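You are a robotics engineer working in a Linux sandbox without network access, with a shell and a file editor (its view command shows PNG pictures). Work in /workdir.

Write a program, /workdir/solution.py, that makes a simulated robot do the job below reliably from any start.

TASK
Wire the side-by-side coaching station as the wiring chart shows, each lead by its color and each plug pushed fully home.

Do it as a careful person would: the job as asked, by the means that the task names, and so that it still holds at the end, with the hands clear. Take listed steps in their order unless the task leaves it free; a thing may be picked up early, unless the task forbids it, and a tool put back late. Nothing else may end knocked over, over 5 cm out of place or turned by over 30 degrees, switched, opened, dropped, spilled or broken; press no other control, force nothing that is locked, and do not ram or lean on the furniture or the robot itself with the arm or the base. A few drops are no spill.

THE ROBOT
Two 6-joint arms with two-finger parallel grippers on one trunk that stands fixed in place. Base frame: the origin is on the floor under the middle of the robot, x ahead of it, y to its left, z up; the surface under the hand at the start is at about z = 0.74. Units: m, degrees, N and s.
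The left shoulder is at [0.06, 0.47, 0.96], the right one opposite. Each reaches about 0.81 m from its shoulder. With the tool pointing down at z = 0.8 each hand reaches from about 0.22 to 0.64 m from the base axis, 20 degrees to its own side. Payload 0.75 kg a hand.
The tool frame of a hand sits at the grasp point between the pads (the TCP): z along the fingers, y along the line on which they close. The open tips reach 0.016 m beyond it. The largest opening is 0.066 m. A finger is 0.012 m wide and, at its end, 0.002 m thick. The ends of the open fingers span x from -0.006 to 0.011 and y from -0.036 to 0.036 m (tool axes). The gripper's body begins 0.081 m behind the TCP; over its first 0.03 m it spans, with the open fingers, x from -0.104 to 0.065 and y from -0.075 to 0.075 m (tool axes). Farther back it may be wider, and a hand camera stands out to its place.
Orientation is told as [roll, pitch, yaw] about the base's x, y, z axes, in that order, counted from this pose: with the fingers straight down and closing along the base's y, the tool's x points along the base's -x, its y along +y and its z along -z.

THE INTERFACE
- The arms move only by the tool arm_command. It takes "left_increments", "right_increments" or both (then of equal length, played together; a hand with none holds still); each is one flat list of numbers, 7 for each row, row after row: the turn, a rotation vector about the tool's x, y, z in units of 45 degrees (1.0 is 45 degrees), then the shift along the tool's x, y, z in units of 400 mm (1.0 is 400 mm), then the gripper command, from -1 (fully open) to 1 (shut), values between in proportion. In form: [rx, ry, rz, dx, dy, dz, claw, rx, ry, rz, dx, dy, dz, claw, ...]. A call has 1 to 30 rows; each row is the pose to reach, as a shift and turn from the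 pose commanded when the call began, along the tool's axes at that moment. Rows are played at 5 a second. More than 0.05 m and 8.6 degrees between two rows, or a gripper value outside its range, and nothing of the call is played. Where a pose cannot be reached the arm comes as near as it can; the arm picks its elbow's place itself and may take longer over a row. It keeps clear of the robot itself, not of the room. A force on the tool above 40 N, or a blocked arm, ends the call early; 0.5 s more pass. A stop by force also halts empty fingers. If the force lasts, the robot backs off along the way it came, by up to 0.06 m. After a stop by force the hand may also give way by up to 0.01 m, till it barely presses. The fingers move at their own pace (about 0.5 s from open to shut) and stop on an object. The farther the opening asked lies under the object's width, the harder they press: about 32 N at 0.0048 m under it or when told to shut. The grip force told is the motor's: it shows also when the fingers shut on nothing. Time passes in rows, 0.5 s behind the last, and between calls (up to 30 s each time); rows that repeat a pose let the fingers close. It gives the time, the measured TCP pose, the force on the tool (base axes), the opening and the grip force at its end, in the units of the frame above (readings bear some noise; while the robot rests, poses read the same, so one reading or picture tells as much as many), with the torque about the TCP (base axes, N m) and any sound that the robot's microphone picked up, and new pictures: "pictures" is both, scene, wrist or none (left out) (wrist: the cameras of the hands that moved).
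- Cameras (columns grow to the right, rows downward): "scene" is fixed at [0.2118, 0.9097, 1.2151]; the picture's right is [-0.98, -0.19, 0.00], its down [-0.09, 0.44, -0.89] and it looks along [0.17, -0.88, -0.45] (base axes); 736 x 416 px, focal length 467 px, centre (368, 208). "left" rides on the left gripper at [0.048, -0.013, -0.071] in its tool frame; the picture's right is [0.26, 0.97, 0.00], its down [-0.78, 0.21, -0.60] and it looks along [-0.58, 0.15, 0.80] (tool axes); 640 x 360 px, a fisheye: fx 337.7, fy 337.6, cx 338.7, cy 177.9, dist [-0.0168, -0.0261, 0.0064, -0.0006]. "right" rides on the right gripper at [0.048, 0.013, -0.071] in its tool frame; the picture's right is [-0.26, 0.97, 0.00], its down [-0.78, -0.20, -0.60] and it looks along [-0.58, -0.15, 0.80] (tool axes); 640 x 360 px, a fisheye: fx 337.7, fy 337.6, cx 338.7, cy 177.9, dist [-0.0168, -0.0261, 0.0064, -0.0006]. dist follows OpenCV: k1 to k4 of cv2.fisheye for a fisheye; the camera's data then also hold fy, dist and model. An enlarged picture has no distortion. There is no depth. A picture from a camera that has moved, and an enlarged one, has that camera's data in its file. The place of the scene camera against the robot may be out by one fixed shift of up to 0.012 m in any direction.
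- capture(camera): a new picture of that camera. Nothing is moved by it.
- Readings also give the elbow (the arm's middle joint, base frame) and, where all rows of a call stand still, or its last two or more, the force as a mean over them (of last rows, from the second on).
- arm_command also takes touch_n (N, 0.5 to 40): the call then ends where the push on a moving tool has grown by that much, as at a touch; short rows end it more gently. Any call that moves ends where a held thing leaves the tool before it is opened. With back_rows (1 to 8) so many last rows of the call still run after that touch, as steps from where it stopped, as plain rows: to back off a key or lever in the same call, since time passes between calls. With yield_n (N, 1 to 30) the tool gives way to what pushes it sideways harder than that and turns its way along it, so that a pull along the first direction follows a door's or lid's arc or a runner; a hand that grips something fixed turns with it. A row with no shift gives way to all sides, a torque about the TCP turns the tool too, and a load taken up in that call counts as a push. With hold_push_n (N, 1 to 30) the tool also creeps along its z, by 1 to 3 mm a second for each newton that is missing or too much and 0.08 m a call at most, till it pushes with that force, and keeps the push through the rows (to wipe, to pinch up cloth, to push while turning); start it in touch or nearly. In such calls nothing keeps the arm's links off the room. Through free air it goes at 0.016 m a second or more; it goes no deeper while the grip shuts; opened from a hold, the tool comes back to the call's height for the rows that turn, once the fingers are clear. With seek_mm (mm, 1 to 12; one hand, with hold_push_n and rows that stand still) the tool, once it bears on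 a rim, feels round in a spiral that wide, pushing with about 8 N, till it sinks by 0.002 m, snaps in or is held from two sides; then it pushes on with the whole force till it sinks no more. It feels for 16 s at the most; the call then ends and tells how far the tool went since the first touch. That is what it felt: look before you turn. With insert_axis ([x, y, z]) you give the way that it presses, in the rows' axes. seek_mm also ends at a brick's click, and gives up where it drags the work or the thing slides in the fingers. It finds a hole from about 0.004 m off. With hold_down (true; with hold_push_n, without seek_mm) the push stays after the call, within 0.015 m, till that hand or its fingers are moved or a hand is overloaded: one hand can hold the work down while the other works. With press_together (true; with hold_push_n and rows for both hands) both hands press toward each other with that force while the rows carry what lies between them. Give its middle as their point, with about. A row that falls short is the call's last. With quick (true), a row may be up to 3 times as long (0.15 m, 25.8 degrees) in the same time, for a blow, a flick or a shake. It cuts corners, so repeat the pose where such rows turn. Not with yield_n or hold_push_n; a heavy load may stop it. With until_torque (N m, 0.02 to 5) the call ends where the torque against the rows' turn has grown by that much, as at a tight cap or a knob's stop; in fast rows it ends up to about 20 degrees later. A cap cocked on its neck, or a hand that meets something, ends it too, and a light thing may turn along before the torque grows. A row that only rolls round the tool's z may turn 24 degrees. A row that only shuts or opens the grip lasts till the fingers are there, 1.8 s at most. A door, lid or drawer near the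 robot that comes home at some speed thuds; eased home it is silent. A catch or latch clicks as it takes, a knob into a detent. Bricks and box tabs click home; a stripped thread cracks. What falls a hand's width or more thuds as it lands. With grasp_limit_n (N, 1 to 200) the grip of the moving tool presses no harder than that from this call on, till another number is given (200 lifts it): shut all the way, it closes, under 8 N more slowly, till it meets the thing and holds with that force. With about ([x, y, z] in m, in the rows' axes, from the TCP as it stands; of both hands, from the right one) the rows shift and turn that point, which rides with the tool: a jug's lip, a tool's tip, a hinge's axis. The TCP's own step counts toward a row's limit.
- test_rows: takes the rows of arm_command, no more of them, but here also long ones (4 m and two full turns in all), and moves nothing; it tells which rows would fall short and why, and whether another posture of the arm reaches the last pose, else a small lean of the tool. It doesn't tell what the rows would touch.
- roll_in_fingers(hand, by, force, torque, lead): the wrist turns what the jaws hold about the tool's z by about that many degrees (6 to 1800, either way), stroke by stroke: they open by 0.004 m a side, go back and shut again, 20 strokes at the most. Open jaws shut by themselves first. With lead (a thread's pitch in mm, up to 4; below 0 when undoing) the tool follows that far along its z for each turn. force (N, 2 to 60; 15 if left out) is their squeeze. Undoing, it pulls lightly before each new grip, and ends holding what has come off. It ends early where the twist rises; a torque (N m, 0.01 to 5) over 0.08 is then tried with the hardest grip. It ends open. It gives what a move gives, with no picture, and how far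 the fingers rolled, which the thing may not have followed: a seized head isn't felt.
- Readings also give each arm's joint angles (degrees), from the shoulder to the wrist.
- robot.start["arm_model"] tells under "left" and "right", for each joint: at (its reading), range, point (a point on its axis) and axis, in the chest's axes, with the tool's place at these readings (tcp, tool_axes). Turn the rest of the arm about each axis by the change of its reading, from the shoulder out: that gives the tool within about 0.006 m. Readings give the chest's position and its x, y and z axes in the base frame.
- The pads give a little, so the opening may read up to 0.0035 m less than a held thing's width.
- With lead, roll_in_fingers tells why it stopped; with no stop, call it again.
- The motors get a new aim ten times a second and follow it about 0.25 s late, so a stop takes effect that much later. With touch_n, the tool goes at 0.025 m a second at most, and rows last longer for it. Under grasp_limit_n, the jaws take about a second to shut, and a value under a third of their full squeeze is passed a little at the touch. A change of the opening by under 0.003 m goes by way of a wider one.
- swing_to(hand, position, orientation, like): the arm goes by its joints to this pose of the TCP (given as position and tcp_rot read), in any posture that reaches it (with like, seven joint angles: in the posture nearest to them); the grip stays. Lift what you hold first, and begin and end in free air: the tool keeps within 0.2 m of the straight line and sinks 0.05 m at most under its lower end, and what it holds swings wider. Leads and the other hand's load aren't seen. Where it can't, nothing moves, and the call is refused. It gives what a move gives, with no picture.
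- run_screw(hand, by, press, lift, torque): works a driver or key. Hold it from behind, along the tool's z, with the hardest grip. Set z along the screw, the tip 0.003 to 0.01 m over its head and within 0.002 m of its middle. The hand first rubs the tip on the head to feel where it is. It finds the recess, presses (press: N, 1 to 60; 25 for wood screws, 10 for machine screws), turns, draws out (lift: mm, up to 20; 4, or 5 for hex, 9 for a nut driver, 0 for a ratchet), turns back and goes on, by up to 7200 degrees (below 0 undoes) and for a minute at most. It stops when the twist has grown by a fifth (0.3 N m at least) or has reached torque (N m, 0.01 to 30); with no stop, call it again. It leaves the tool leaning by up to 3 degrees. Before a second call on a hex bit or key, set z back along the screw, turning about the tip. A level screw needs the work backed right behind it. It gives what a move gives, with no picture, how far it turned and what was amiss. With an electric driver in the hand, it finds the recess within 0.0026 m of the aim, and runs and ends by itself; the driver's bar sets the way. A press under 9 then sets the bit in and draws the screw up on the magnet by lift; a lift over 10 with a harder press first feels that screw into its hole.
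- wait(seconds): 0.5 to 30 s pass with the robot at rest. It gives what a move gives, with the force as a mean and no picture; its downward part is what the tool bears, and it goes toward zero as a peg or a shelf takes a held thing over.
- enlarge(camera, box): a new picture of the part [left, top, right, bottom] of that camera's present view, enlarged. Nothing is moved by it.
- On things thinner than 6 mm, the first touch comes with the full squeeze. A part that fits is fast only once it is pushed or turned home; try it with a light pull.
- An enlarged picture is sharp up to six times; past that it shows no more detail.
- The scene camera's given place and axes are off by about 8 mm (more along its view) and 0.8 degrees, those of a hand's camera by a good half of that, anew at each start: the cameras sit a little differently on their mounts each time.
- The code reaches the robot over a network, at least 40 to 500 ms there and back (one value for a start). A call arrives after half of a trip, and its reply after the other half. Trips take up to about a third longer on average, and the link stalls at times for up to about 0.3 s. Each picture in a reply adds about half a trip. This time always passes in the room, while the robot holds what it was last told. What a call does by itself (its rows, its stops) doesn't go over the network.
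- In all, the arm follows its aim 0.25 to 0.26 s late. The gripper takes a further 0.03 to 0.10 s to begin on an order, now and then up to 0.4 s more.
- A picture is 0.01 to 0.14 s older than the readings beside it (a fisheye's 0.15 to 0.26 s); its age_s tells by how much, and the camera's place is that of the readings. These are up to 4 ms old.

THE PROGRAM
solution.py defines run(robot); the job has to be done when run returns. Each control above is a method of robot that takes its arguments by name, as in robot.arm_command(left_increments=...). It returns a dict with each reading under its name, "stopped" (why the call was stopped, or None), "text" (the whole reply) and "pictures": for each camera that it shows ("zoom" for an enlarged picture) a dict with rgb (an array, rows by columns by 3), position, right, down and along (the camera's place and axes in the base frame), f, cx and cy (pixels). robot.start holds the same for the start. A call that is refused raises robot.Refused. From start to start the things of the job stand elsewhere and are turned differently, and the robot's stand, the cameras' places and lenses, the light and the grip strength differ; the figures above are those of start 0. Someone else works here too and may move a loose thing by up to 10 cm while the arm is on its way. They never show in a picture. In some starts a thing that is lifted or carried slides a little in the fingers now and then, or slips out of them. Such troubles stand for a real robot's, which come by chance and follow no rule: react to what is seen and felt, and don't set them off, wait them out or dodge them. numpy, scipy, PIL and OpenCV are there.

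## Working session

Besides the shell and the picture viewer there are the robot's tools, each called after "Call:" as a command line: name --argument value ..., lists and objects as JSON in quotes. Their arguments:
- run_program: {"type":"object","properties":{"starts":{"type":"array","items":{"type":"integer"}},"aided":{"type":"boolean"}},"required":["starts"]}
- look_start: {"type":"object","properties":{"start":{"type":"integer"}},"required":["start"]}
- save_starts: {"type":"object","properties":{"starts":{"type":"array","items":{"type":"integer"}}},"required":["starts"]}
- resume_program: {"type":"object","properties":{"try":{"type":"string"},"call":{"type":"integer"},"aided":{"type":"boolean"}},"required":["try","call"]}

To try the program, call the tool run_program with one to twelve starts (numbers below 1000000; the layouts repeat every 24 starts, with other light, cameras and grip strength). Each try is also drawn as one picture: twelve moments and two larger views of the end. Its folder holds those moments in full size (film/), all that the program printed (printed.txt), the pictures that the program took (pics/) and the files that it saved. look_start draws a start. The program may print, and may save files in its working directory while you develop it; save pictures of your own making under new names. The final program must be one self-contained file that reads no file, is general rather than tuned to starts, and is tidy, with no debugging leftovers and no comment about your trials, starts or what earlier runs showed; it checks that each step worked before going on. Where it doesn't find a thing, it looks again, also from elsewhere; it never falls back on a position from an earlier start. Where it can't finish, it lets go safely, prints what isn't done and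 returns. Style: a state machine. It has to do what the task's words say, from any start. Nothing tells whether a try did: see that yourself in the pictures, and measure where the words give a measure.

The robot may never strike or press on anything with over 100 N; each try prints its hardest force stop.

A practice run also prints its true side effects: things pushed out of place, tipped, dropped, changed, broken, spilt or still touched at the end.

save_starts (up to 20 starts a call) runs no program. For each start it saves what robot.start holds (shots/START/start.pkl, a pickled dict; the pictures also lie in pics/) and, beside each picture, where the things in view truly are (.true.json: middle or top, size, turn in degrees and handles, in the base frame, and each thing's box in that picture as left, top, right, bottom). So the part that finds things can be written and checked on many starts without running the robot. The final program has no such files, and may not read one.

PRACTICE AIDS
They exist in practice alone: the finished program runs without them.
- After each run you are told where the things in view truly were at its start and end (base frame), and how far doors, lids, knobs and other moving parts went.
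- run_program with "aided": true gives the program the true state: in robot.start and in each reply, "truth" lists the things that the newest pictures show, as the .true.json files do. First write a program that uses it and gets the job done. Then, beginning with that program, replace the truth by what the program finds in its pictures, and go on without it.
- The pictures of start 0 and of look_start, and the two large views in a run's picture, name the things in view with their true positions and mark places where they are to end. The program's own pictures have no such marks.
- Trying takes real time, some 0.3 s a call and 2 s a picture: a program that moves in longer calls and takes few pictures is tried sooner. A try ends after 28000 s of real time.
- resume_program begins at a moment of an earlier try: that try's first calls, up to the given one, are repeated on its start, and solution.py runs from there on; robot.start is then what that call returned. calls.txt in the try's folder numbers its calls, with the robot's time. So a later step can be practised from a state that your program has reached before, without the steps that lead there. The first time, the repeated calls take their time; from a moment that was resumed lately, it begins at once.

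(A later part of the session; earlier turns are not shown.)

```bash
cd /workdir; cat src/00_head.py src/05_dev.py src/10_models.py src/20_view.py
```

```text
"""Wires the side-by-side coaching station.

Lengths are in mm and angles in radians. The station's frame has its origin on the table under the
devices' common front face: x points into the sockets, y to the left and z up.
"""
from collections import Counter
from dataclasses import dataclass, replace
from functools import cached_property, lru_cache
from itertools import combinations, product

import cv2
import numpy as np
from scipy import ndimage
from scipy.spatial.transform import Rotation

DEG = np.pi / 180
X, Y, Z = np.eye(3)


# ---------------------------------------------------------------- geometry

def unit(v):
    return v / np.maximum(np.linalg.norm(v, axis=-1, keepdims=True), 1e-12)


def turn(rotvec):
    return Rotation.from_rotvec(rotvec).as_matrix()


def rotvec(matrix):
    return Rotation.from_matrix(matrix).as_rotvec()


def wrap(angle):
    return (angle + np.pi) % (2 * np.pi) - np.pi


def grid(xs, ys, zs):
    return np.array(list(product(xs, ys, zs)), float)


class Pose:
    """A rigid transform: pose(points) maps points, a @ b chains two."""

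    def __init__(self, R=np.eye(3), p=(0, 0, 0)):
        self.R, self.p = np.array(R, float), np.array(p, float)

    def __call__(self, points):
        return np.asarray(points) @ self.R.T + self.p

    def __matmul__(self, other):
        return Pose(self.R @ other.R, self(other.p))

    @property
    def inv(self):
        return Pose(self.R.T, -self.p @ self.R)

    @property
    def heading(self):
        return np.arctan2(self.R[1, 0], self.R[0, 0])

    def shifted(self, shift):
        return Pose(self.R, self.p + shift)

    def moved(self, step):
        """This pose after a step (turn, shift) along its own axes."""
        return self @ Pose(turn(step[:3]), step[3:])

    def step_to(self, other):
        return np.r_[rotvec(self.R.T @ other.R), (other.p - self.p) @ self.R]


def spread(turns, shifts):
    """Standard deviations of a step, from degrees and millimetres."""
    return np.r_[np.broadcast_to(turns, 3) * DEG, np.broadcast_to(shifts, 3)]


def rounded_box(low, high, radius=0.0):
    """Points whose convex hull is a box with rounded edges."""
    low, high = np.array(low, float), np.array(high, float)
    signs = grid(*[(-1, 1)] * 3)[:, None]
    bulge = unit(grid(*[(0, 0.45, 1)] * 3)[1:]) if radius else np.zeros((1, 3))
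    return ((low + high) / 2 + signs * ((high - low) / 2 - radius + radius * bulge)).reshape(-1, 3)


def lathe(*rings):
    """Points on rings (x, radius) round the x axis."""
    a = np.linspace(0, 2 * np.pi, 36, endpoint=False)
    return np.vstack([np.c_[np.full_like(a, x), r * np.cos(a), r * np.sin(a)] for x, r in rings])


#DEV{
import pickle as _pickle, time as _time, os as _os
np.set_printoptions(precision=2, suppress=True, linewidth=250)
_state = {"t": 0, "n": 0, "calls": 0}
def note(*a):
    line = "%6.1f " % _state["t"] + " ".join(str(np.round(x, 2)) if isinstance(x, (float, np.floating)) else str(x) for x in a)
    if _os.environ.get("NOTE"): print(line)
    elif "runs/" in _os.getcwd(): open("log.txt", "a").write(line + "\n")
def trace(arm, options):
    r = arm.reply; _state["t"] = r["t"]; _state["calls"] += 1
    extra = [l for l in r["text"].split("\n") if not l.startswith(("left_", "right_", "left joints", "right joints", "chest", "t:", "stops so far"))]
    with open("trace.pkl", "ab") as f: _pickle.dump((arm.name, r["t"], arm.linkage.inverse(arm.aim, arm.q)[0], arm.q, arm.force, options, r["stopped"], arm.pose.R, arm.pose.p), f)
    note("  #%d" % _state["calls"], arm.name[0], arm.pose.p.round(1), "F", arm.force, "gap", arm.gap, options or "", " | ".join(extra)[:400])
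def _things(truth): return (truth["things"] if isinstance(truth, dict) else truth) or []
def keep(arm, view, picture, truth):
    _state["n"] += 1; _state["calls"] += 1; view.number = _state["n"]
    told = camera_pose(picture) @ arm.told_mount.inv
    note("  #%d view" % _state["calls"], _state["n"], arm.name[0], "f", view.f, "drift", told.p - arm.reading.p)
    view.truth = [dict(t, at=arm.calibration.base(1000 * np.array(t["centre"]))) for t in _things(truth) if "plug" in t["name"]]
    flush()
    _views.append((arm.name, view, arm.pose, arm.gap, arm.q))
_views = []
def flush(left=0):
    while len(_views) > left:
        name, v, tool, gap, q = _views.pop(0)
        _pickle.dump(dict(name=name, png=cv2.imencode(".png", v.rgb)[1], hidden=cv2.imencode(".png", v.hidden)[1], f=v.f, cx=v.centre[0], cy=v.centre[1],
                          pose=(v.pose.R, v.pose.p), tool=(tool.R, tool.p), gap=gap, q=q, truth=v.truth, marks=getattr(v, "marks", [])), open("view%03d.pkl" % v.number, "wb"))
def mark(views, colour, pose):
    for v in views: v.marks = getattr(v, "marks", []) + [(colour, pose.R, pose.p)]
TUNE = {}
DEV_LIMIT = 1500
DEV_STOP = None
DEV_REAL = 5000
import threading as _threading
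def _watchdog(t0=_time.time()):
    while _time.time() - t0 < DEV_REAL: _threading.Event().wait(5)
    note("WATCHDOG"); _os._exit(3)
if "runs/" in _os.getcwd(): _threading.Thread(target=_watchdog, daemon=True).start()
def truth_note(tag, arm, pose, colour):
    truth = arm.reply.get("truth")
    note("pose", tag, pose.p, rotvec(pose.R) / DEG)
    if truth:
        things = [t for t in (truth["things"] if isinstance(truth, dict) else truth) if t["name"] == colour + " plug"]
        mid = pose(((SHAPES[colour].tip[0] - 36) / 2, 0, 0))
        for t in sorted(things, key=lambda t: np.linalg.norm(arm.calibration.base(1000 * np.array(t["centre"])) - mid))[:1]:
            note("TRUTH", tag, t["centre"], "err", arm.calibration.base(1000 * np.array(t["centre"])) - mid, "yaw", t.get("yaw"), "tilt", t.get("tilt"), t.get("foot_top_z"))
#DEV}
# ---------------------------------------------------------------- what the things look like

@dataclass
class Part:
    """A convex piece of one colour."""
    colour: str
    points: np.ndarray

    def at(self, pose):
        return Part(self.colour, pose(self.points))


@dataclass(frozen=True)
class Socket:
    name: str
    y: float
    width: float
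    height: float
    face: float = 0.25  # brightness of the face round it, as a share of its rim's

    @property
    def centre(self):
        return np.array([0.0, self.y, SOCKET_HEIGHT])


@dataclass(frozen=True)
class Shape:
    """A plug: its body lies behind x = 0, with the boot behind that, and its metal tip ahead."""
    width: float
    height: float
    tip: tuple  # length, width, height
    round: bool = False

    def fits(self, socket):
        return 0 < socket.width - self.tip[1] < 2 and 0 < socket.height - self.tip[2] < 2

    @lru_cache(maxsize=None)
    def parts(self, colour):
        length, radius = self.tip[0], self.width / 2
        boot = lathe((-BODY_LENGTH, 4.0), (-BODY_LENGTH - BOOT_LENGTH, 2.7))
        if self.round:
            pin = self.tip[1] / 2
            body = lathe((-BODY_LENGTH, radius - 0.5), (1 - BODY_LENGTH, radius), (0, radius))
            tip = lathe((0, pin), *[(length - pin + pin * np.sin(a), pin * np.cos(a)) for a in (0, 0.6, 1.3)])
        else:
            body = rounded_box((-BODY_LENGTH, -radius, -self.height / 2), (0, radius, self.height / 2), 1.7)
            face = grid((0,), (-0.5, 0.5), (-0.5, 0.5)) * self.tip
            tip = np.vstack([face, face + (length - 1.5) * X, face - np.sign(face) * 0.8 * Z + length * X])
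        return [Part(colour, body), Part(colour, boot), Part("metal", tip)]

    @cached_property
    def creases(self):
        """Places along the body's edges, each with the normals of the two faces that meet there."""
        middle, half = -BODY_LENGTH / 2 * X, np.array([BODY_LENGTH, self.width, self.height]) / 2 - 0.4
        if self.round:
            return np.array([(middle + (end + out) * half, end, out) for end in (-X, X) for out in lathe((0, 1))[::2]])
        edges = [(a, b, abs(np.cross(a, b))) for a, b in combinations((X, Y, Z, -X, -Y, -Z), 2)]
        return np.array([(middle + (a + b) * half + k * along, a, b) for a, b, along in edges
                         for k in np.arange(1.5 - along @ half, along @ half - 1, 2)])


class Cord(Shape):
    """A short piece of cable, which is found and gripped like a plug's body."""
    creases = np.zeros((0, 3, 3))

    def parts(self, colour):
        return [Part(colour, lathe((-BODY_LENGTH, self.width / 2), (0, self.width / 2)))]


def device(colour, right, left, depth, desk=0.0):
    """A box on the table; `desk` is the height of a sloping top at its back."""
    points = rounded_box((0.2, right, 0), (depth, left, DEVICE_HEIGHT), 4.8)
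    if desk:
        sides = (right + 1, left - 1)
        points = np.vstack([points, grid((1.2,), sides, (60,)), grid((depth - 1,), sides, (desk,))])
    return Part(colour, points)


TABLE_HEIGHT = 740.0
DEVICE_HEIGHT = 58.5
SOCKET_HEIGHT = 28.2
DEVICES = [device("green", 333.3, 398.7, 85), device("yellow", 238.3, 303.8, 85), device("black", 43.6, 208.4, 80),
           device("black", -134, 16, 120.4, 89.5), device("red", -254, -164, 80), device("white", -406.7, -281.3, 80.5)]
SOCKETS = [
    Socket("trainee amplifier LINE", 366, 4.5, 4.5),
    Socket("coach amplifier LINE", 271, 4.5, 4.5),
    Socket("splitter TRAINEE", 186, 4.5, 4.5),
    Socket("splitter COACH", 146, 4.5, 4.5),
    Socket("splitter RECORD", 106, 4.5, 4.5),
    Socket("splitter PHONE", 66, 13.1, 9.2),
    Socket("console AUDIO", -24, 13.1, 9.2),
    Socket("console NET", -94, 13.1, 9.2),
    Socket("recorder INPUT", -188, 4.5, 4.5),
    Socket("recorder USB", -230, 13.4, 5.8),
    Socket("hub USB", -304, 13.4, 5.8, 1.0),
    Socket("hub VOICE", -344, 13.1, 9.2, 1.0),
    Socket("hub DATA", -384, 13.1, 9.2, 1.0),
]

BODY_LENGTH = 26.0
BOOT_LENGTH = 10.0
JACK = Shape(12, 12, (14, 3.5, 3.5), round=True)
MODULAR = Shape(15, 13, (13, 11.7, 8))
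USB = Shape(16, 10, (9, 12, 4.5))
CORD = Cord(4, 4, (0, 0, 0), round=True)
CORD_LENGTH = 450.0
SHAPES = {"green": JACK, "yellow": JACK, "red": JACK, "black": MODULAR, "blue": MODULAR, "white": USB}

# One finger of the shut hand, in the tool's axes.
FINGER = np.vstack([grid((-1.5, 8.5), (0, 1.5), (16,)), grid((-21.7, 20.3), (5.7, 26.2), (-40,))])
KNUCKLE = np.vstack([grid((-15, 17), (3.9, 19), (-22,)), grid((-20, 32), (5.2, 30), (-35,)), grid((-26, 35), (6.7, 34), (-50,))])
CARRIAGE = grid((-20, 20), (6, 38), (-52, -75))
# The rest of the hand: its rail, the camera behind, the box ahead and the wrist.
HAND = [grid((-22, 30), (-58, 58), (-74, -102)), grid((43, 67), (-27, 27), (-64, -90)),
        grid((-104, -45), (-23, 23), (-100, -150)), grid((-30, 30), (-35, 35), (-100, -230))]


def fingers(gap, *pieces):
    return [Part("black", (piece + gap / 2 * Y) * (1, side, 1)) for piece in pieces for side in (-1, 1)]


# ---------------------------------------------------------------- pictures

# The mix of red, green and blue that is high on each colour once the table is made grey.
COLOUR_MIX = {"green": (-1, 1, 0), "red": (1, -1, 0), "yellow": (0.3, 0.5, -0.8), "blue": (-0.6, 0, 0.6),
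              "black": (-0.4, -0.4, 0), "white": (0, 0.3, 0.7), "metal": (0, 0.4, 0.6)}


def ramp(value, low, high):
    return np.clip((value - low) / (high - low), 0, 1)


def sample(image, uv, outside=0.0):
    """The image's values at pixel places of any array shape."""
    flat = np.asarray(uv, np.float32).reshape(-1, 2) - 0.5
    rows = np.resize(flat, (len(flat) // 1024 + 1, 1024, 2))
    values = cv2.remap(image, rows, None, cv2.INTER_LINEAR, borderValue=(outside,) * 4)
    return values.reshape(-1, *image.shape[2:])[:len(flat)].reshape(uv.shape[:-1] + image.shape[2:])


def doubled(u, v):
    """Vectors at twice the angle of these, which makes opposite ones alike."""
    return np.stack([u * u - v * v, 2 * u * v], axis=-1)


def colour_map(image, colour):
    """How much (0 to 1) each pixel of an image, in which the table reads 1, is of that colour."""
    r, g, b = np.moveaxis(np.log(image + 0.05), -1, 0)
    if colour == "green":
        return ramp(g - r, 0.2, 0.5) * ramp(g - b, -0.15, 0.05)
    if colour == "red":
        return ramp(r - g, 0.3, 0.6)
    if colour == "yellow":
        return ramp(g - b, 0.3, 0.65) * ramp(abs(r - g - 0.1), 0.45, 0.3) * ramp(r, -0.7, -0.4)
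    if colour == "blue":
        return ramp(b - r, 0.6, 1.0) * ramp(b - g, 0.1, 0.3)
    plain = ramp(abs(r - g + 0.05), 0.45, 0.25)
    if colour == "black":
        return ramp(r, -0.28, -0.62) * plain * ramp(b - r, 0.95, 0.65)
    return ramp(b, 0.1, 0.35) * ramp(g, -0.1, 0.1) * plain * ramp(b - r, 0.85, 0.6)


def remembered(method):
    """Has a view's method work out each of its maps only once."""
    def recall(view, key):
        if (method, key) not in view.maps:
            view.maps[method, key] = method(view, key)
        return view.maps[method, key]
    return recall


class View:
    """An undistorted picture with its camera's pose. `hidden` marks the robot in it, `built` the devices."""

    def __init__(self, picture, pose):
        self.rgb, self.pose, self.f = picture["rgb"], pose, picture["f"]
        self.centre = np.array([picture["cx"], picture["cy"]])
        self.hidden = self.built = np.zeros(self.rgb.shape[:2], np.uint8)
        self.maps = {}

    @cached_property
    def bare(self):
        """The pixels that may show the bare table."""
        r, g, b = np.moveaxis(cv2.blur(self.rgb, (3, 3)) + np.float32(1), -1, 0)
        return (r > 1.05 * g) & (r < 1.45 * g) & (b > 0.5 * g) & (b < 0.92 * g) & (g > 60) & (self.hidden | self.built == 0)

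    @cached_property
    def image(self):
        """The picture divided by the table's colour."""
        table = np.median(self.rgb[self.bare][::7], axis=0) if self.bare.sum() > 3000 else (165, 140, 100)
        return self.rgb / np.float32(table)

    @cached_property
    def even(self):
        """The image with the light on the table evened out."""
        light = self.image[..., 0]
        table = np.float32(self.bare & (light > 0.55) & (abs(self.image[..., 2] - light) < 0.15 * light))
        total, count = (abs(cv2.stackBlur(layer, (121, 121))) + 0.01 for layer in (light * table, table))
        return cv2.GaussianBlur(self.image, (0, 0), 0.7) * (count / total)[..., None]

    @remembered
    def slopes(self, blur):
        """How steeply the shade changes at each pixel, and which way: as a unit vector at twice that angle."""
        shade = cv2.GaussianBlur(np.log(self.image + 0.15), (0, 0), blur)
        dx, dy = cv2.Sobel(shade, -1, 1, 0) / 8, cv2.Sobel(shade, -1, 0, 1) / 8
        ways = doubled(dx, dy).sum(axis=2)
        return np.linalg.norm(ways, axis=2) ** 0.5, unit(ways)

    @remembered
    def crisp_edges(self, width):
        strength, way = self.slopes(1.2)
        crisp = np.maximum(strength - cv2.GaussianBlur(strength, (0, 0), 2.5) - 0.3 * np.median(strength), 0) * (self.hidden == 0)
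        return cv2.GaussianBlur(way * (crisp / (crisp + 0.012))[..., None], (0, 0), width) * (width + 0.5)

    @cached_property
    def soft_edges(self):
        strength, way = self.slopes(1.2)
        return cv2.GaussianBlur(way * ((self.hidden == 0) * strength ** 2 / (strength ** 2 + 0.0004))[..., None], (0, 0), 1.5)

    @remembered
    def likeness(self, colour):
        return np.float32(colour_map(self.even, colour))

    @remembered
    def tone(self, colour):
        """A map that steps up into a thing of that colour, in light and in shade."""
        if colour == "white":
            return 0.4 * self.likeness(colour) + 1.5 * np.log(np.minimum(self.even[..., 2], 1.5 * self.even[..., 0]) + 0.05)
        if colour == "black":
            return 0.4 * self.likeness(colour) - 0.9 * np.log(self.even[..., 0] + 0.05)
        return self.likeness(colour)

    def project(self, points):
        local = self.pose.inv(points)
        return local[..., :2] / np.maximum(local[..., 2:], 1.0) * self.f + self.centre

    def pixels_per_mm(self, points):
        return self.f / np.maximum(self.pose.inv(points)[..., 2], 1.0)

    def apart(self, first, second):
        """How far apart two points seem from here."""
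        return np.linalg.norm(self.project(first) - self.project(second)) / self.pixels_per_mm(first)

    def shows(self, points):
        return sample(self.hidden, self.project(points), 255) == 0

    def shows_well(self, points):
        """Which of these places on the table are in plain sight, near enough and not seen too flat."""
        detail = self.pixels_per_mm(points) * unit(self.pose.p - points)[..., 2]
        return (sample(self.hidden | self.built, self.project(points), 255) == 0) & (detail > 0.85)

    def hull(self, points):
        """Indices of the points that form the convex outline, and their pixel places."""
        uv = self.project(points)
        order = cv2.convexHull(uv.astype(np.float32), returnPoints=False).ravel()
        return order, uv[order]

    def cover(self, parts, margin):
        """A mask of what the parts cover, and `margin` mm round it."""
        mask = np.zeros_like(self.hidden)
        for part in parts:
            if self.pose.inv(part.points)[:, 2].max() > 1.0:
                corners = np.int32(np.clip(self.hull(part.points)[1], -30000, 30000))
                width = 2 * margin * self.pixels_per_mm(part.points).min()
                cv2.fillConvexPoly(mask, corners, 255)
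                cv2.polylines(mask, [corners], True, 255, int(np.clip(width, 1, 200)))
        return mask

    def on_level(self, uv, height):
        """The points at this height above the table that show at these pixels."""
        rays = np.c_[(uv - self.centre) / self.f, np.ones(len(uv))] @ self.pose.R.T
        return self.pose.p + rays * (height - self.pose.p[2]) / np.minimum(rays[:, 2:], -1e-3)

    def outline(self, parts, spacing):
        """For each part, its visible outline: points, and outward normals in the picture."""
        hulls = [self.hull(part.points) for part in parts]
        sides = [unit(np.roll(uv, -1, axis=0) - uv)[:, ::-1] * (1, -1) for _, uv in hulls]
        distances = [np.linalg.norm(part.points.mean(axis=0) - self.pose.p) for part in parts]
        for i, (part, (order, _)) in enumerate(zip(parts, hulls)):
            corners = part.points[np.r_[order, order[0]]]
            if self.pose.inv(corners)[:, 2].min() < 5.0:
                continue
            scale = self.pixels_per_mm(corners.mean(axis=0))
            run = np.r_[0, np.cumsum(np.linalg.norm(np.diff(self.project(corners), axis=0), axis=1))]
            marks = np.arange(0.5 * spacing * scale, run[-1], spacing * scale)
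            points = np.stack([np.interp(marks, run, corners[:, k]) for k in range(3)], axis=1)
            normals = sides[i][np.searchsorted(run, marks) - 1]
            keep = self.shows(points)
            for j, (_, uv) in enumerate(hulls):
                if j != i and (distances[j] < distances[i] or "metal" not in (part.colour, parts[j].colour)):
                    beyond = self.project(points) @ sides[j].T - np.sum(uv * sides[j], axis=1)
                    keep &= beyond.max(axis=1) > 0.3 * scale
            if keep.any():
                yield part.colour, points[keep], normals[keep]

    def planes(self, uv, normals):
        """The planes through the camera that show as lines through uv with these normals."""
        tilt = -np.sum((uv - self.centre) * normals, axis=1) / self.f
        across = unit(np.c_[normals, tilt]) @ self.pose.R.T
        return np.c_[across, across @ self.pose.p]

    def edge_clues(self, parts, spacing, reach):
        """Rows (point, plane, weight): each outline point lies in the plane of the edge found by it."""
        clues = [np.zeros((0, 8))]
        for colour, points, normals in self.outline(parts, spacing):
            span = max(reach * self.pixels_per_mm(points).mean(), 2.5)
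            step = max(0.5, span / 20)
            offsets = np.arange(-np.ceil(span / step) - 4, np.ceil(span / step) + 5) * step
            uv = self.project(points)
            lines = uv[:, None] + offsets[:, None] * normals[:, None]
            beside = normals[:, None, ::-1] * (1, -1)
            strips = np.mean([sample(self.image, lines + k * beside) for k in (-2, -1, 0, 1, 2)], axis=0)
            slope = -ndimage.gaussian_filter1d(strips @ COLOUR_MIX[colour], 1.5, axis=1, order=1)
            if colour == "metal":
                slope = abs(slope)
            slope *= 1 - ndimage.maximum_filter1d(sample(self.hidden, lines, 255), 9, axis=1) / 255
            slope /= strips.mean(axis=(1, 2))[:, None] + 0.2
            crest = (slope >= np.roll(slope, 1, 1)) & (slope > np.roll(slope, -1, 1)) & (abs(offsets) <= span)
            score = np.sqrt(np.maximum(slope, 0)) * crest * np.exp(-0.7 * (offsets / span) ** 2)
            rows, best = np.arange(len(uv)), np.clip(score.argmax(axis=1), 1, len(offsets) - 2)
            before, peak, after = (slope[rows, best + k] for k in (-1, 0, 1))
            found = offsets[best] + step * 0.5 * (after - before) / np.maximum(2 * peak - before - after, 1e-6)
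            weight = ramp(peak, 0.005, 0.025) * crest[rows, best]
            found = np.where(weight > 0, found, 0)
            clues.append(np.c_[points, self.planes(uv + found[:, None] * normals, normals), weight])
        return np.vstack(clues)


def misfit(clues):
    return np.sum(clues[:, :3] * clues[:, 3:6], axis=1) - clues[:, 6]


def solve_pose(clues, pose, prior, sigma, noise):
    """Moves a thing, whose points the clues give at `pose`, onto their planes: (pose, covariance)."""
    local, across = pose.inv(clues[:, :3]), clues[:, 3:6]
    for loose in (4, 2, 1, 1, 1):
        miss = np.sum(pose(local) * across, axis=1) - clues[:, 6]
        weight = clues[:, 7] / (1 + (miss / (2 * noise * loose)) ** 2) ** 2 / (3 * noise) ** 2
        slopes = np.c_[np.cross(local, across @ pose.R), across @ pose.R]
        covariance = np.linalg.inv(slopes.T * weight @ slopes + np.diag(sigma ** -2))
        pose = pose.moved(covariance @ (pose.step_to(prior) / sigma ** 2 - slopes.T @ (weight * miss)))
    return pose, covariance


class Match:
    """Scores steps from a pose: each part's colour inside its outline and not outside, and edges along it."""

    def __init__(self, view, parts, pose, depths, spacing):
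        self.view, self.pose, self.colours = view, pose, []
        points, normals = [np.zeros((0, 3))], [np.zeros((0, 2))]
        for colour, rim, across in view.outline([part.at(pose) for part in parts], spacing):
            points.append(rim)
            normals.append(across)
            if colour != "metal":
                out = view.planes(view.project(rim), across)[:, :3]
                inner, outer = (pose.inv(np.vstack([rim + side * d * out for d in depths])) for side in (-1, 1))
                self.colours.append((colour, inner, outer))
        self.rim, self.ways, self.layers = pose.inv(np.vstack(points)), doubled(*np.vstack(normals).T), len(depths)
        self.edges = view.crisp_edges(int(np.clip(0.6 * depths[0] * view.pixels_per_mm(pose.p), 1, 8)))
        self.full_marks = 2 * max(len(self.rim), 12)

    def contrast(self, colour, inner, outer):
        return sample(self.view.likeness(colour), inner) - sample(self.view.likeness(colour), outer)

    def marks(self, pixels):
        total = np.sum(np.minimum(np.sum(sample(self.edges, pixels(self.rim)) * self.ways, axis=2), 1), axis=1)
        for colour, *pair in self.colours:
            inner, outer = map(pixels, pair)
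            seen = sample(self.view.hidden, inner, 255) | sample(self.view.hidden, outer, 255) == 0
            total += np.sum(self.contrast(colour, inner, outer) * seen, axis=1) / self.layers
        return total

    def scores(self, steps):
        turns = np.swapaxes(turn(steps[:, :3]), 1, 2)
        return self.marks(lambda points: self.view.project(self.pose(points @ turns + steps[:, None, 3:]))) / self.full_marks

    def search(self, sigma, tries, shrinks=(0.4, 0.3, 0.2, 0.12, 0.07, 0.04), leash=0.0):
        """The best pose that a narrowing random search finds, and its score. A step of one sigma costs `leash`."""
        def rated(steps):
            return self.scores(steps) - leash * np.linalg.norm(steps / (sigma + 1e-9), axis=1)

        random = np.random.default_rng(0)
        steps = random.normal(size=(tries, 6)) * sigma
        for shrink in shrinks:
            best = steps[np.argsort(-rated(steps))[:10]]
            near = np.repeat(best, max(tries // 80, 6), axis=0)
            steps = np.vstack([best, near + random.normal(size=near.shape) * sigma * shrink])
        scores = rated(steps)
        return self.pose.moved(steps[scores.argmax()]), scores.max()


def fit_pose(views, parts, pose, prior, sigma, reaches, spacing):
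    """Fits a thing's outline to the edges in the views: (pose, covariance, share of outline found)."""
    for reach in reaches:
        placed = [part.at(pose) for part in parts]
        clues = np.vstack([view.edge_clues(placed, spacing, reach) for view in views])
        pose, covariance = solve_pose(clues, pose, prior, sigma, reach / 6)
    found = np.sum(np.minimum(2 * clues[:, 7], 1) * (abs(misfit(clues)) < reach / 2))
    return pose, covariance, found / max(len(clues), 10)
```

```bash
cd /workdir; cat src/80_job.py
```

```text
# ---------------------------------------------------------------- the job

PATIENCE = 16  # setbacks with one lead before it is given up
MOST_STEPS = 900
MOST_INTERRUPTIONS = 20
# For the left arm: where along the devices it looks, its camera's heading and dip in degrees, and its distance.
CALIBRATION_VIEWS = ((250, 0, 55, 340), (150, -30, 50, 320), (50, -55, 42, 300), (320, 35, 62, 280),
                     (200, -10, 70, 300), (300, -20, 45, 340), (100, -40, 60, 360), (220, 20, 50, 380))


class Job:
    """The state machine: each state is a method that returns the next one."""

    def __init__(self, robot):
        self.robot, self.table = robot, Table()
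        station = find_station(robot.start["pictures"]["scene"])
        self.arms = [Arm(robot, name, station) for name in ("left", "right")]
        self.arm = self.arms[1]  # the arm that is over the table; the other is parked
        self.wiring = {}  # socket: colour
        self.confirmed = set()  # sockets whose plug was seen home since a lead was last moved
        self.snapped = set()  # sockets whose plug was heard to snap in
        self.setbacks, self.stalls, self.presses = Counter(), Counter(), Counter()
        self.last_seen = {colour: [] for colour in SHAPES}  # colour: where its loose plugs were when the lead was last moved, the one taken first
        self.colour = self.socket = self.grasp = self.stuck = self.tow = self.home = None
        self.held = None  # what is in the fingers, with its pose in the tool's axes
        self.misses, self.tipping = 0, 1

    def run(self):
        state, interruptions = self.calibrate, 0
        for _ in range(MOST_STEPS):
            note("==", state.__name__, self.colour, self.socket and self.socket.name, self.setbacks[self.colour])  #DEV
            if _state["t"] > DEV_LIMIT or state.__name__ == DEV_STOP: break  #DEV
            try:
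                state = state()
            except (Interrupted, self.robot.Refused) as reason:
                self.setback(f"a move was interrupted ({reason})")
                state, interruptions = self.recover, interruptions + 1
            except Exception: import traceback; note("!! BUG", traceback.format_exc().replace("\n", " | ")[-700:]); state, interruptions = self.recover, interruptions + 5  #DEV
            if state is None or interruptions > MOST_INTERRUPTIONS:
                break
        self.finish()

    def finish(self):
        """Lets go, takes the hand clear and tells what is not done."""
        for step, due in ((self.put_back, self.holding), (self.let_go, self.arm.opening == 0), (self.arm.park, True)):
            try:
                if due:
                    step()
            except (Interrupted, self.robot.Refused) as reason:
                print("A last move was interrupted:", reason)
        missing = [f"{colour} lead into {socket.name}" for socket, colour in self.wiring.items() if socket not in self.confirmed]
        if missing or not self.wiring:
            print("Not done, or not seen done:", ", ".join(missing) or "all leads; the chart was not read")
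        else:
            print("All plugs are home.")

    def use(self, arm):
        if arm is not self.arm:
            self.arm.park()
        self.arm = arm
        return arm

    def face(self, point, distance, heading, dip, arms=None):
        """Takes a hand to where its camera sees the point from about that direction (degrees)."""
        options = []
        for arm, swing, nod in product(arms or self.arms, (0, -25, 25, -50, 50, -80, 80, 180), (0, -12, 12, -25)):
            pose = arm.viewing(point, (heading + swing) * DEG, (dip + nod) * DEG, distance)
            change = min(abs(swing), 220 - abs(swing)) / 50 + abs(nod) / 20 + 1.5 * (arm is not self.arm)
            options.append((arm.strain(pose) + change + 20 - self.table.clearance(pose, OPEN), arm, pose))
        _, arm, pose = min(options, key=lambda option: option[0])
        self.use(arm).opening = OPEN
        arm.fly(pose)
        return arm

    def setback(self, reason, weight=1.0):
        self.setbacks[self.colour] += weight
        return note("!!", reason)  #DEV
        print(f"{self.colour} lead: {reason}" if self.colour else reason)

    def vacant(self, colour):
        return [socket for socket, wired in self.wiring.items() if wired == colour and socket not in self.table.seated]

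    # States that look round

    def calibrate(self):
        """Calibrates each arm against the devices."""
        for arm in self.arms:
            learnt, finger_views = 0, []
            for y, heading, dip, distance in CALIBRATION_VIEWS:
                focus = np.array([0, arm.side * y, SOCKET_HEIGHT])
                self.face(focus, distance, arm.side * heading, dip, [arm])
                mounted = arm.find_mount(finger_views)
                learnt += arm.learn_from(arm.look(focus, 170), focus)
                if learnt >= 4 and mounted:
                    break
        return self.read_chart

    def read_chart(self):
        """Reads from the chart which colour goes into which socket."""
        for y, heading, dip in ((0, 25, 30), (120, -25, 30), (-120, 10, 35), (60, 40, 25), (-60, -40, 25)):
            guess = BEHIND_DEVICES.shifted(y * Y)
            arm = self.face(guess.p, 520, heading, dip)
            chart = find_chart(arm.look(guess.p, 360), guess, spread((3, 1, 5), (25, 80, 10)))
            if chart:
                view = arm.look(chart.p, 240)
                chart = find_chart(view, chart, spread(1, 5))
            if chart and (wiring := read_wiring(view, chart)):
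                self.wiring = wiring
                note("wiring", list(wiring.values()))  #DEV
                return self.survey
        return None

    def survey(self):
        """Looks over the table for all plugs."""
        for y in (-290, -110, 70, 250, 430):
            self.scan(np.array([-115, y, 0]), 70, SHAPES)
        return self.choose

    def scan(self, point, heading, colours):
        view = self.face(point, 300, -np.copysign(heading, point[1]), 72).look(point, 175)
        self.arm.learn_from(view, np.array([0, np.clip(point[1], -360, 360), SOCKET_HEIGHT]))
        return view, self.table.update(view, colours)

    def search(self):
        """Looks for the lead's loose plugs, each time where they are likeliest to be."""
        hints = self.last_seen[self.colour] + [plug.middle for plug in self.table.plugs(self.colour)]
        search = Search(self.colour, hints, [socket.centre for socket in self.vacant(self.colour)])
        for count in range(9):
            heading = (70, 70, 20, 110)[(count + int(self.setbacks[self.colour])) % 4]
            search.take_in(*self.scan(search.likeliest, heading, [self.colour] if count else SHAPES))
            if self.table.all_found(self.colour):
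                break
        return self.choose_grasp

    # States that take a plug

    def choose(self):
        """Picks the lead to go on with: a begun one, or one that lies near the devices and on top of the others."""
        table = self.table

        def turn_of(colour):
            plugs, ends = table.plugs(colour), [socket.y for socket, wired in self.wiring.items() if wired == colour]
            others = [plug for other in SHAPES if other != colour for plug in table.plugs(other)]
            burying = sum(table.buries(socket, others) for socket in self.vacant(colour))
            covered = sum(table.in_the_way(plug)[0] for plug in plugs) + 2.3 * any(plug.under & set(leads) for plug in plugs)
            distance = -max((plug.middle[0] for plug in plugs), default=-150)
            begun = (colour == self.colour) + (table.unplugged(colour) == 1)
            return self.setbacks[colour] // 4, distance + 0.2 * np.ptp(ends) + 150 * (burying + covered - begun)

        leads = [colour for colour in SHAPES if table.unplugged(colour) and self.setbacks[colour] < PATIENCE]
        if not leads:
            return self.inspect
        note("order", *[f"{c}:{turn_of(c)[1]:.0f}" for c in leads])  #DEV
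        self.colour, self.tow = min(leads, key=turn_of), None
        table.whim = min(self.setbacks[self.colour] / 2, 2)
        return self.choose_grasp if table.all_found(self.colour) else self.search

    def choose_grasp(self):
        """Picks the plug, its socket and the grasp.

        The plug nearer the devices goes first, as the stiff cable would drag it against them otherwise,
        and into the socket that leaves the cable uncrossed.
        """
        table, options = self.table, []
        plugs, sockets = table.plugs(self.colour), self.vacant(self.colour)
        for plug in plugs:
            others = [other for other in plugs if other is not plug]
            dragging = sum(ramp(other.middle[0], -170, -110) * ramp(other.middle[0] - plug.middle[0], 5, 25) for other in others)
            hindrance, failures = table.in_the_way(plug)[0], table.failures(plug)
            trouble = 12 * dragging - 4 * table.trust(plug)
            options.append((trouble + 11, plug, None, None))
            for socket in sockets:
                direct = table.direct_grasp(self.arms, plug, socket)
                grasp = direct or table.any_grasp(self.arms, plug)
                crossed = sum(plug.footprint.inv(other.middle)[1] for other in others) * sum(end.y - socket.y for end in sockets) < -1
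                if grasp:
                    cost = min(grasp.cost, 4) + 3 * (direct is None) + 4 * crossed + 4 * table.buries(socket, others)
                    options.append((trouble + cost + 8 * hindrance + 5.5 * (failures % 3), plug, grasp, socket))
        _, self.stuck, self.grasp, self.socket = min(options, key=lambda option: option[0], default=(None,) * 4)
        if self.grasp: note("grasp", self.grasp.arm.name, self.grasp.plug.middle, self.grasp.plug.pose.heading / DEG, "lean", self.grasp.lean / DEG, "roll", self.grasp.roll / DEG, self.grasp.backward, _)  #DEV
        return self.approach if self.grasp else self.choose_cord

    def choose_cord(self):
        """For a plug that is out of sight or cannot be gripped, picks a piece of its cable to draw it out by."""
        self.setback("a plug cannot be gripped where it lies" if self.stuck else "no loose plug is in sight", 0.5)
        options = self.tows_from_loose(self.stuck) if self.stuck else []
        for socket, colour in self.table.seated.items():
            if colour == self.colour and not options:
                options = self.tows_from_seated(Plug(colour, Pose(p=socket.centre)))
        if not options:
            return self.choose
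        _, self.grasp, self.tow = min(options, key=lambda option: option[0])
        note("cord", self.grasp.arm.name, self.grasp.plug.middle, self.grasp.plug.pose.heading / DEG, "lean", self.grasp.lean / DEG, "roll", self.grasp.roll / DEG, self.grasp.backward, self.tow)  #DEV
        return self.approach

    def look_behind(self, plug, distance):
        """Looks at the cable this far behind a plug: the view, and the lead's loose plugs in it."""
        point = plug.footprint(-distance * X)
        heading = -np.copysign(70, point[1]) + 40 * self.table.whim * self.table.random.uniform(-1, 1)
        view = self.face(point, 300, heading, 75).look(point, 190)
        return view, self.table.update(view, [plug.colour])

    def tows_from_loose(self, plug):
        view, found = self.look_behind(plug, 60)
        self.table.failed.append(plug)
        self.table.forget(plug)
        plug = next((other for other in found if other.is_at(plug, 12)), plug)
        return self.table.tows(self.arms, follow_cord(view, plug), plug.colour, Tow(plug.middle, 25))

    def tows_from_seated(self, plug):
        path = follow_cord(self.look_behind(plug, 130)[0], plug)
        path = path[np.cumprod(path[:, 0] > -265) > 0][::-1]
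        return self.table.tows(self.arms, path, plug.colour, Tow(path[0], CORD_LENGTH + 25 - 5 * len(path)))

    def approach(self):
        """Hovers over the plug, sees just how it lies and makes sure that the grasp suits that."""
        table, grasp, arm = self.table, self.grasp, self.use(self.grasp.arm)
        arm.opening, expected = 44, grasp.plug
        arm.fly(grasp.hover)
        view = arm.look(expected.middle, 60)
        plug = table.close_look(view, expected)
        mark([view], *(("cord", plug.pose @ Pose(p=(-13, 0, 0))) if self.tow else (self.colour, plug.pose))); truth_note("hover", arm, plug.pose, self.colour); note("close", plug.score)  #DEV
        if plug.score < (0.27 if self.tow else 0.42):
            table.failed.append(expected)
            self.setback("it is not where it was seen", 0.25)
            return self.choose
        grasp.plug, grasp.along, grasp.covered = plug, table.in_the_way(plug)[1], crossed_by_cable(view, plug)
        grasp.room = TIGHT_ROOM if table.beside(plug, grasp.along, 13) > 0.06 or table.failures(plug) % 2 else JAW_ROOM
        note("hindrance", *table.in_the_way(plug), "pitch", plug.pitch / DEG, "roll", plug.roll / DEG, "covered", grasp.covered, "room", grasp.room)  #DEV
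        unmoved = np.all(abs(expected.footprint.step_to(plug.footprint)) < spread(15, 12))
        if unmoved and abs(wrap(2 * (plug.roll - expected.roll))) < 30 * DEG and abs(plug.pitch - expected.pitch) < 12 * DEG:
            if table.grasp_cost(grasp) < np.inf and arm.can_reach(grasp.pose(JAW_ROOM, 1)):
                return self.take
            table.failed.append(plug)
        self.setback("it does not lie as it seemed to", 0.25)
        return self.choose

    def take(self):
        """Lowers the fingertips to the table either side of the plug and grips it."""
        grasp, arm, plug, table = self.grasp, self.arm, self.grasp.plug, self.table
        arm.opening = grasp.width + grasp.room
        for height in (24, 19, 15):
            arm.go(grasp.pose(grasp.room, height), pace=0.4)
            if abs(arm.pose.step_to(grasp.pose(grasp.room, height))[4]) < grasp.room / 6:
                break
        self.confirmed.clear()
        self.last_seen[self.colour] = [plug.middle] + [other.middle for other in table.plugs(self.colour) if other is not plug]
        table.loose = [other for other in table.loose if other.colour != self.colour]
        room = 3 if grasp.roll else TIGHT_ROOM  # a rolled hand gets deep enough only with its fingers close together
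        above, goal = grasp.pose(grasp.room, 2.5 if grasp.roll else 5), grasp.pose(room)
        arm.go(above, pace=0.2, free=False)
        if arm.pose.p[2] > above.p[2] + 3.5 and arm.force[2] > 10:
            table.failed.append(plug)
            self.setback("a finger came down on something")
            return self.let_go
        arm.opening = grasp.width + room
        if grasp.roll:
            arm.grip(arm.opening)
        for height in (0, -1.5, -3):
            arm.go(goal.shifted(height * Z), pace=0.2, free=False)
            if arm.pose.p[2] < goal.p[2] + 1.2 or arm.force[2] > 9:
                break
        aloft = max(arm.pose.p[2] - goal.p[2], 0)
        arm.grip(0)
        self.held, self.misses = replace(plug, pose=goal.shifted(aloft * Z).inv @ grasp.axis), 0
        truth_note("gripped", arm, arm.pose @ self.held.pose, self.colour); note("aloft", aloft, arm.gap)  #DEV
        if (self.holding or self.tow) and arm.thickness < plug.shape.width + 2.5:  # a cable may be caught above the shut tips
            return self.lift
        table.failed.append(plug)
        self.setback("something else is between the fingers" if self.holding else "the fingers shut on nothing")
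        return self.let_go

    @property
    def holding(self):
        return self.held is not None and self.arm.thickness > 0.6 * self.held.shape.height

    def lift(self):
        """Draws the plug out from under a cable that crosses it, lifts it and sees how it sits in the fingers."""
        arm, grasp, held = self.arm, self.grasp, self.held
        if self.tow:
            arm.go(arm.pose.shifted(20 * Z), pace=0.3)
            self.table.failed.append(grasp.plug)
            return self.haul if self.tow.end[0] < -232 else self.put_down
        back = -40 * grasp.covered * grasp.plug.footprint.R[:, 0]
        if self.table.clearance(arm.pose.shifted(back), 20) < 2 or arm.strain(grasp.hover.shifted(back)) == np.inf:
            back = 0 * back
        arm.go(arm.pose.shifted(4 * Z), arm.pose.shifted(back + 12 * Z), grasp.hover.shifted(back), pace=0.3)
        if not self.holding:
            self.table.failed.append(grasp.plug)
            self.setback("the plug slipped out")
            return self.let_go
        if abs(arm.thickness - held.shape.width) > 0.8:
            self.setback("the plug is not held by its sides")
            return self.put_down
        if not grasp.backward:
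            view = arm.look_at_held(arm.pose(held.middle), 45)
            seen = held_plug(view, replace(held, pose=arm.pose @ held.pose), 0.04)
            mark([view], self.colour, seen.pose); note("lifted", seen.score, held.pose.step_to(arm.pose.inv @ seen.pose) / spread(1, 1)); truth_note("lifted", arm, seen.pose, self.colour)  #DEV
            if seen.score > 0.25:
                held.pose = arm.pose.inv @ seen.pose
        return self.carry if self.find_home() else self.put_down

    def haul(self):
        """Raises the cable toward the devices, to draw its plug in from the table's edge or up over it."""
        pose = self.table.hauling_place(self.arm, self.held, self.tow)
        if pose:
            self.arm.go(pose, pace=0.35)
            self.tow = replace(self.tow, end=self.tow.landing(pose(self.held.middle)), least=-10)
            note("hauled", pose.p, self.tow)  #DEV
        return self.put_down

    def find_home(self):
        """Works out the held plug's pose in its socket. Tells whether the hand can bring it there as it holds it."""
        tool = self.held.pose.inv
        strain, self.home = entry(self.arm, self.socket, tool)
        return strain < np.inf and self.table.clearance(self.home @ tool, 24) > 0.5 and (self.home @ tool)(np.vstack(HAND))[:, 2].min() > 8

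    # States that plug it in

    def carry(self):
        """Takes the plug to just in front of its socket."""
        self.arm.fly(self.home.shifted(-31 * X) @ self.held.pose.inv, height=65, pace=0.7)
        return self.align

    def align(self):
        """Sees the plug and the socket together, and brings the tip up to the hole with all joints going forward."""
        arm, socket, held = self.arm, self.socket, self.held
        if not self.holding:
            self.setback("the plug slipped out")
            return self.let_go
        view = arm.look_at_held(socket.centre - 20 * X, 60)
        finger = view.hidden
        view.hidden = view.built | view.cover([part.at(arm.pose @ held.pose) for part in held.parts], 2.5)
        arm.learn_from(view, socket.centre)
        view.hidden, view.maps, tool = finger, {}, view.pose @ arm.mount.inv
        seen = held_plug(view, replace(held, pose=tool @ held.pose), 0.04 if self.misses else 0.1)
        mark([view], self.colour, seen.pose); note("in hand", seen.score, held.pose.step_to(tool.inv @ seen.pose) / spread(1, 1)); truth_note("align", arm, seen.pose, self.colour)  #DEV
        if seen.score > 0.25:
            held.pose = tool.inv @ seen.pose
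        if self.misses > (2 if seen.score > 0.36 else 0) or not self.find_home():
            self.setback("the plug does not go in as it is held")
            return self.put_down
        touch = arm.pose @ tool.inv @ self.home @ Pose(p=first_touch(arm, socket, held.shape)) @ held.pose.inv
        for tolerance in (0.9, 1.1, 1.3, 1.5):
            for back in (11.5, 7, 2.5):
                arm.go(touch.shifted(-back * X), pace=0.3)
            if np.linalg.norm((arm.pose @ held.pose).p[1:] - (touch @ held.pose).p[1:]) < tolerance:
                break
        truth_note("before", arm, Pose(p=socket.centre + first_touch(arm, socket, held.shape)) @ held.pose.inv @ touch.inv @ arm.pose @ held.pose, self.colour)  #DEV
        return self.insert

    def insert(self):
        """Pushes the plug in till it snaps home, or backs off if it does not get there."""
        arm, socket, seated = self.arm, self.socket, self.table.seated
        seated[socket] = self.colour
        self.snapped.discard(socket)
        for force, seek in ((19, 1.5 + self.stalls[socket] % 3), (24, 4)):
            if arm.push(force, seek):
                truth_note("pushed", arm, arm.pose @ self.held.pose, self.colour)  #DEV
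                self.snapped.add(socket)
                del self.last_seen[self.colour][0]
                return self.let_go
            truth_note("pushed", arm, arm.pose @ self.held.pose, self.colour)  #DEV
            off = (arm.pose @ self.held.pose).p - socket.centre
            entered = -0.5 * self.held.shape.tip[0] < off[0] < 4 and np.linalg.norm(off[1:]) < 4
            if self.holding and not entered:
                mark([arm.look(self.socket.centre - 10 * X, 30)], self.colour, arm.pose @ self.held.pose)  #DEV
                arm.go(self.home.shifted(-31 * X) @ self.held.pose.inv, pace=0.2, rest=1)
            if not self.holding:
                break
            if not entered:
                del seated[socket]
                self.misses += 1
                self.stalls[socket] += 1
                return self.align
        self.let_go()
        return self.check

    def put_down(self):
        """Lays down what is held where the plug can be taken better; one held by its flat faces is rolled to tip over."""
        arm, held = self.arm, self.held
        if self.tow:
            pose = self.table.towing_place(arm, held, self.tow)
        else:
            on_side = not held.shape.round and abs(arm.thickness - held.shape.height) < 1
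            lay = self.grasp.plug.roll
            if on_side:
                self.tipping = -np.sign(lay) if 20 * DEG < abs(lay) < 80 * DEG else -self.tipping
            pose = self.table.resting_place(self.arms, arm, held, self.socket, on_side * self.tipping * 54 * DEG)
        self.setbacks[self.colour] += 0.4
        if pose is None:
            return self.put_back
        self.last_seen[self.colour][0] = self.tow.landing(pose.p) if self.tow else pose.p
        arm.fly(pose.shifted(15 * Z), height=25 if self.tow else 45, pace=0.6)
        arm.go(pose, pace=0.2, free=False)
        return self.let_go

    def put_back(self):
        """Lays what is held back where it was taken."""
        self.table.failed.append(self.grasp.plug)
        self.held = None
        self.arm.fly(self.grasp.pose(JAW_ROOM, 20), height=45, pace=0.4)
        self.arm.go(self.grasp.pose(JAW_ROOM, 4), pace=0.2, free=False)
        return self.let_go

    def let_go(self):
        """Opens the fingers a little and takes them clear: a rolled hand sideways first, any other straight up."""
        arm = self.arm
        arm.grip(np.clip(arm.gap + 10, 18, 32))
        self.held, back = None, -arm.pose.R[:, 2]
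        if abs(arm.pose.R[2, 1]) > 0.6:
            arm.shift(25 * back * (1, 1, 0.2), 45 * back + 30 * Z)
        else:
            arm.shift(18 * Z + 4 * back, 30 * back + (90 if self.tow else 30) * Z)
        return self.choose

    def recover(self):
        """After an interrupted move: lays back what is still held, or else lets go and lifts the hand."""
        if self.holding:
            return self.put_back
        self.let_go()
        return self.choose if self.wiring else self.calibrate

    # States that check the work

    def inspect(self):
        """Has each plug checked that has not been seen home since a lead was last moved."""
        due = [socket for socket in self.table.seated if socket not in self.confirmed and self.presses[socket] < 5]
        self.socket = max(due, key=lambda socket: self.arm.side * socket.y, default=None)
        return self.check if due else None

    def look_along(self, socket, heading, dip):
        """Looks at a socket from the arm's own side: the view, and the seated plugs' sockets in the middle of it."""
        side = self.arm.side if self.arm.side * socket.y > -100 else -self.arm.side
        point = socket.centre - 10 * X - 40 * side * Y
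        view = self.face(point, 220, -side * heading, dip, [arm for arm in self.arms if arm.side == side]).look(point, 95)
        self.arm.learn_from(view, socket.centre)
        return view, [other for other in self.table.seated if abs(other.y - point[1]) < 65]

    def check(self):
        """Looks along the devices' front at how deep the plug sits in its socket, and at its neighbours."""
        socket, seated = self.socket, self.table.seated
        view, sockets = self.look_along(socket, 80, 68)
        seen = {other: seated_plug(view, other, seated[other]) for other in sockets}
        for other, plug in seen.items():
            tried = other in self.snapped or self.presses[other]
            if tried and plug.score > 0.35 and plug.pose.p[0] > -1.1 - 0.3 * min(self.presses[other], 2):
                self.confirmed.add(other)
        if socket in self.confirmed:
            return self.choose
        self.colour, plug = seated[socket], seen[socket]
        if plug.score < 0.2:
            plug = seated_plug(self.look_along(socket, 55, 55)[0], socket, self.colour)
        if plug.score >= 0.2:
            self.setback("the plug is not fully home")
            self.grasp = Grasp(self.arm, plug, 0, 0)
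            return self.press
        del seated[socket]
        self.last_seen[self.colour], self.presses[socket] = [socket.centre - 50 * X], 0
        self.setback("the plug is not in its socket")
        return self.choose

    def press(self):
        """Grips a plug that stands out of its socket, by turns at its body and behind it, and pushes it home."""
        socket, plug = self.socket, self.grasp.plug
        self.presses[socket] += 1
        along = -BODY_LENGTH - 8 if self.presses[socket] % 2 else GRIP_AT - 2
        grips = [(arm, Pose(p=plug.pose.p) @ grip_pose(lean, 6, along), lean) for arm, lean in product(self.arms, LEANS)]
        arm, pose, _ = min(grips, key=lambda grip: grip[0].strain(grip[1].shifted(10 * X)) + abs(grip[2] - 26 * DEG))
        self.use(arm).opening = plug.across + JAW_ROOM
        arm.fly(pose.shifted((-12, 0, 35)))
        for offset in ((-8, 0, 18), (-4, 0, 1), (0, 0, 0)):
            arm.go(pose.shifted(offset), pace=0.3)
        arm.grip(0)
        arm.push(24, 4)
        self.let_go()
        return self.check


def run(robot):
    Job(robot).run()
    flush()  #DEV
```

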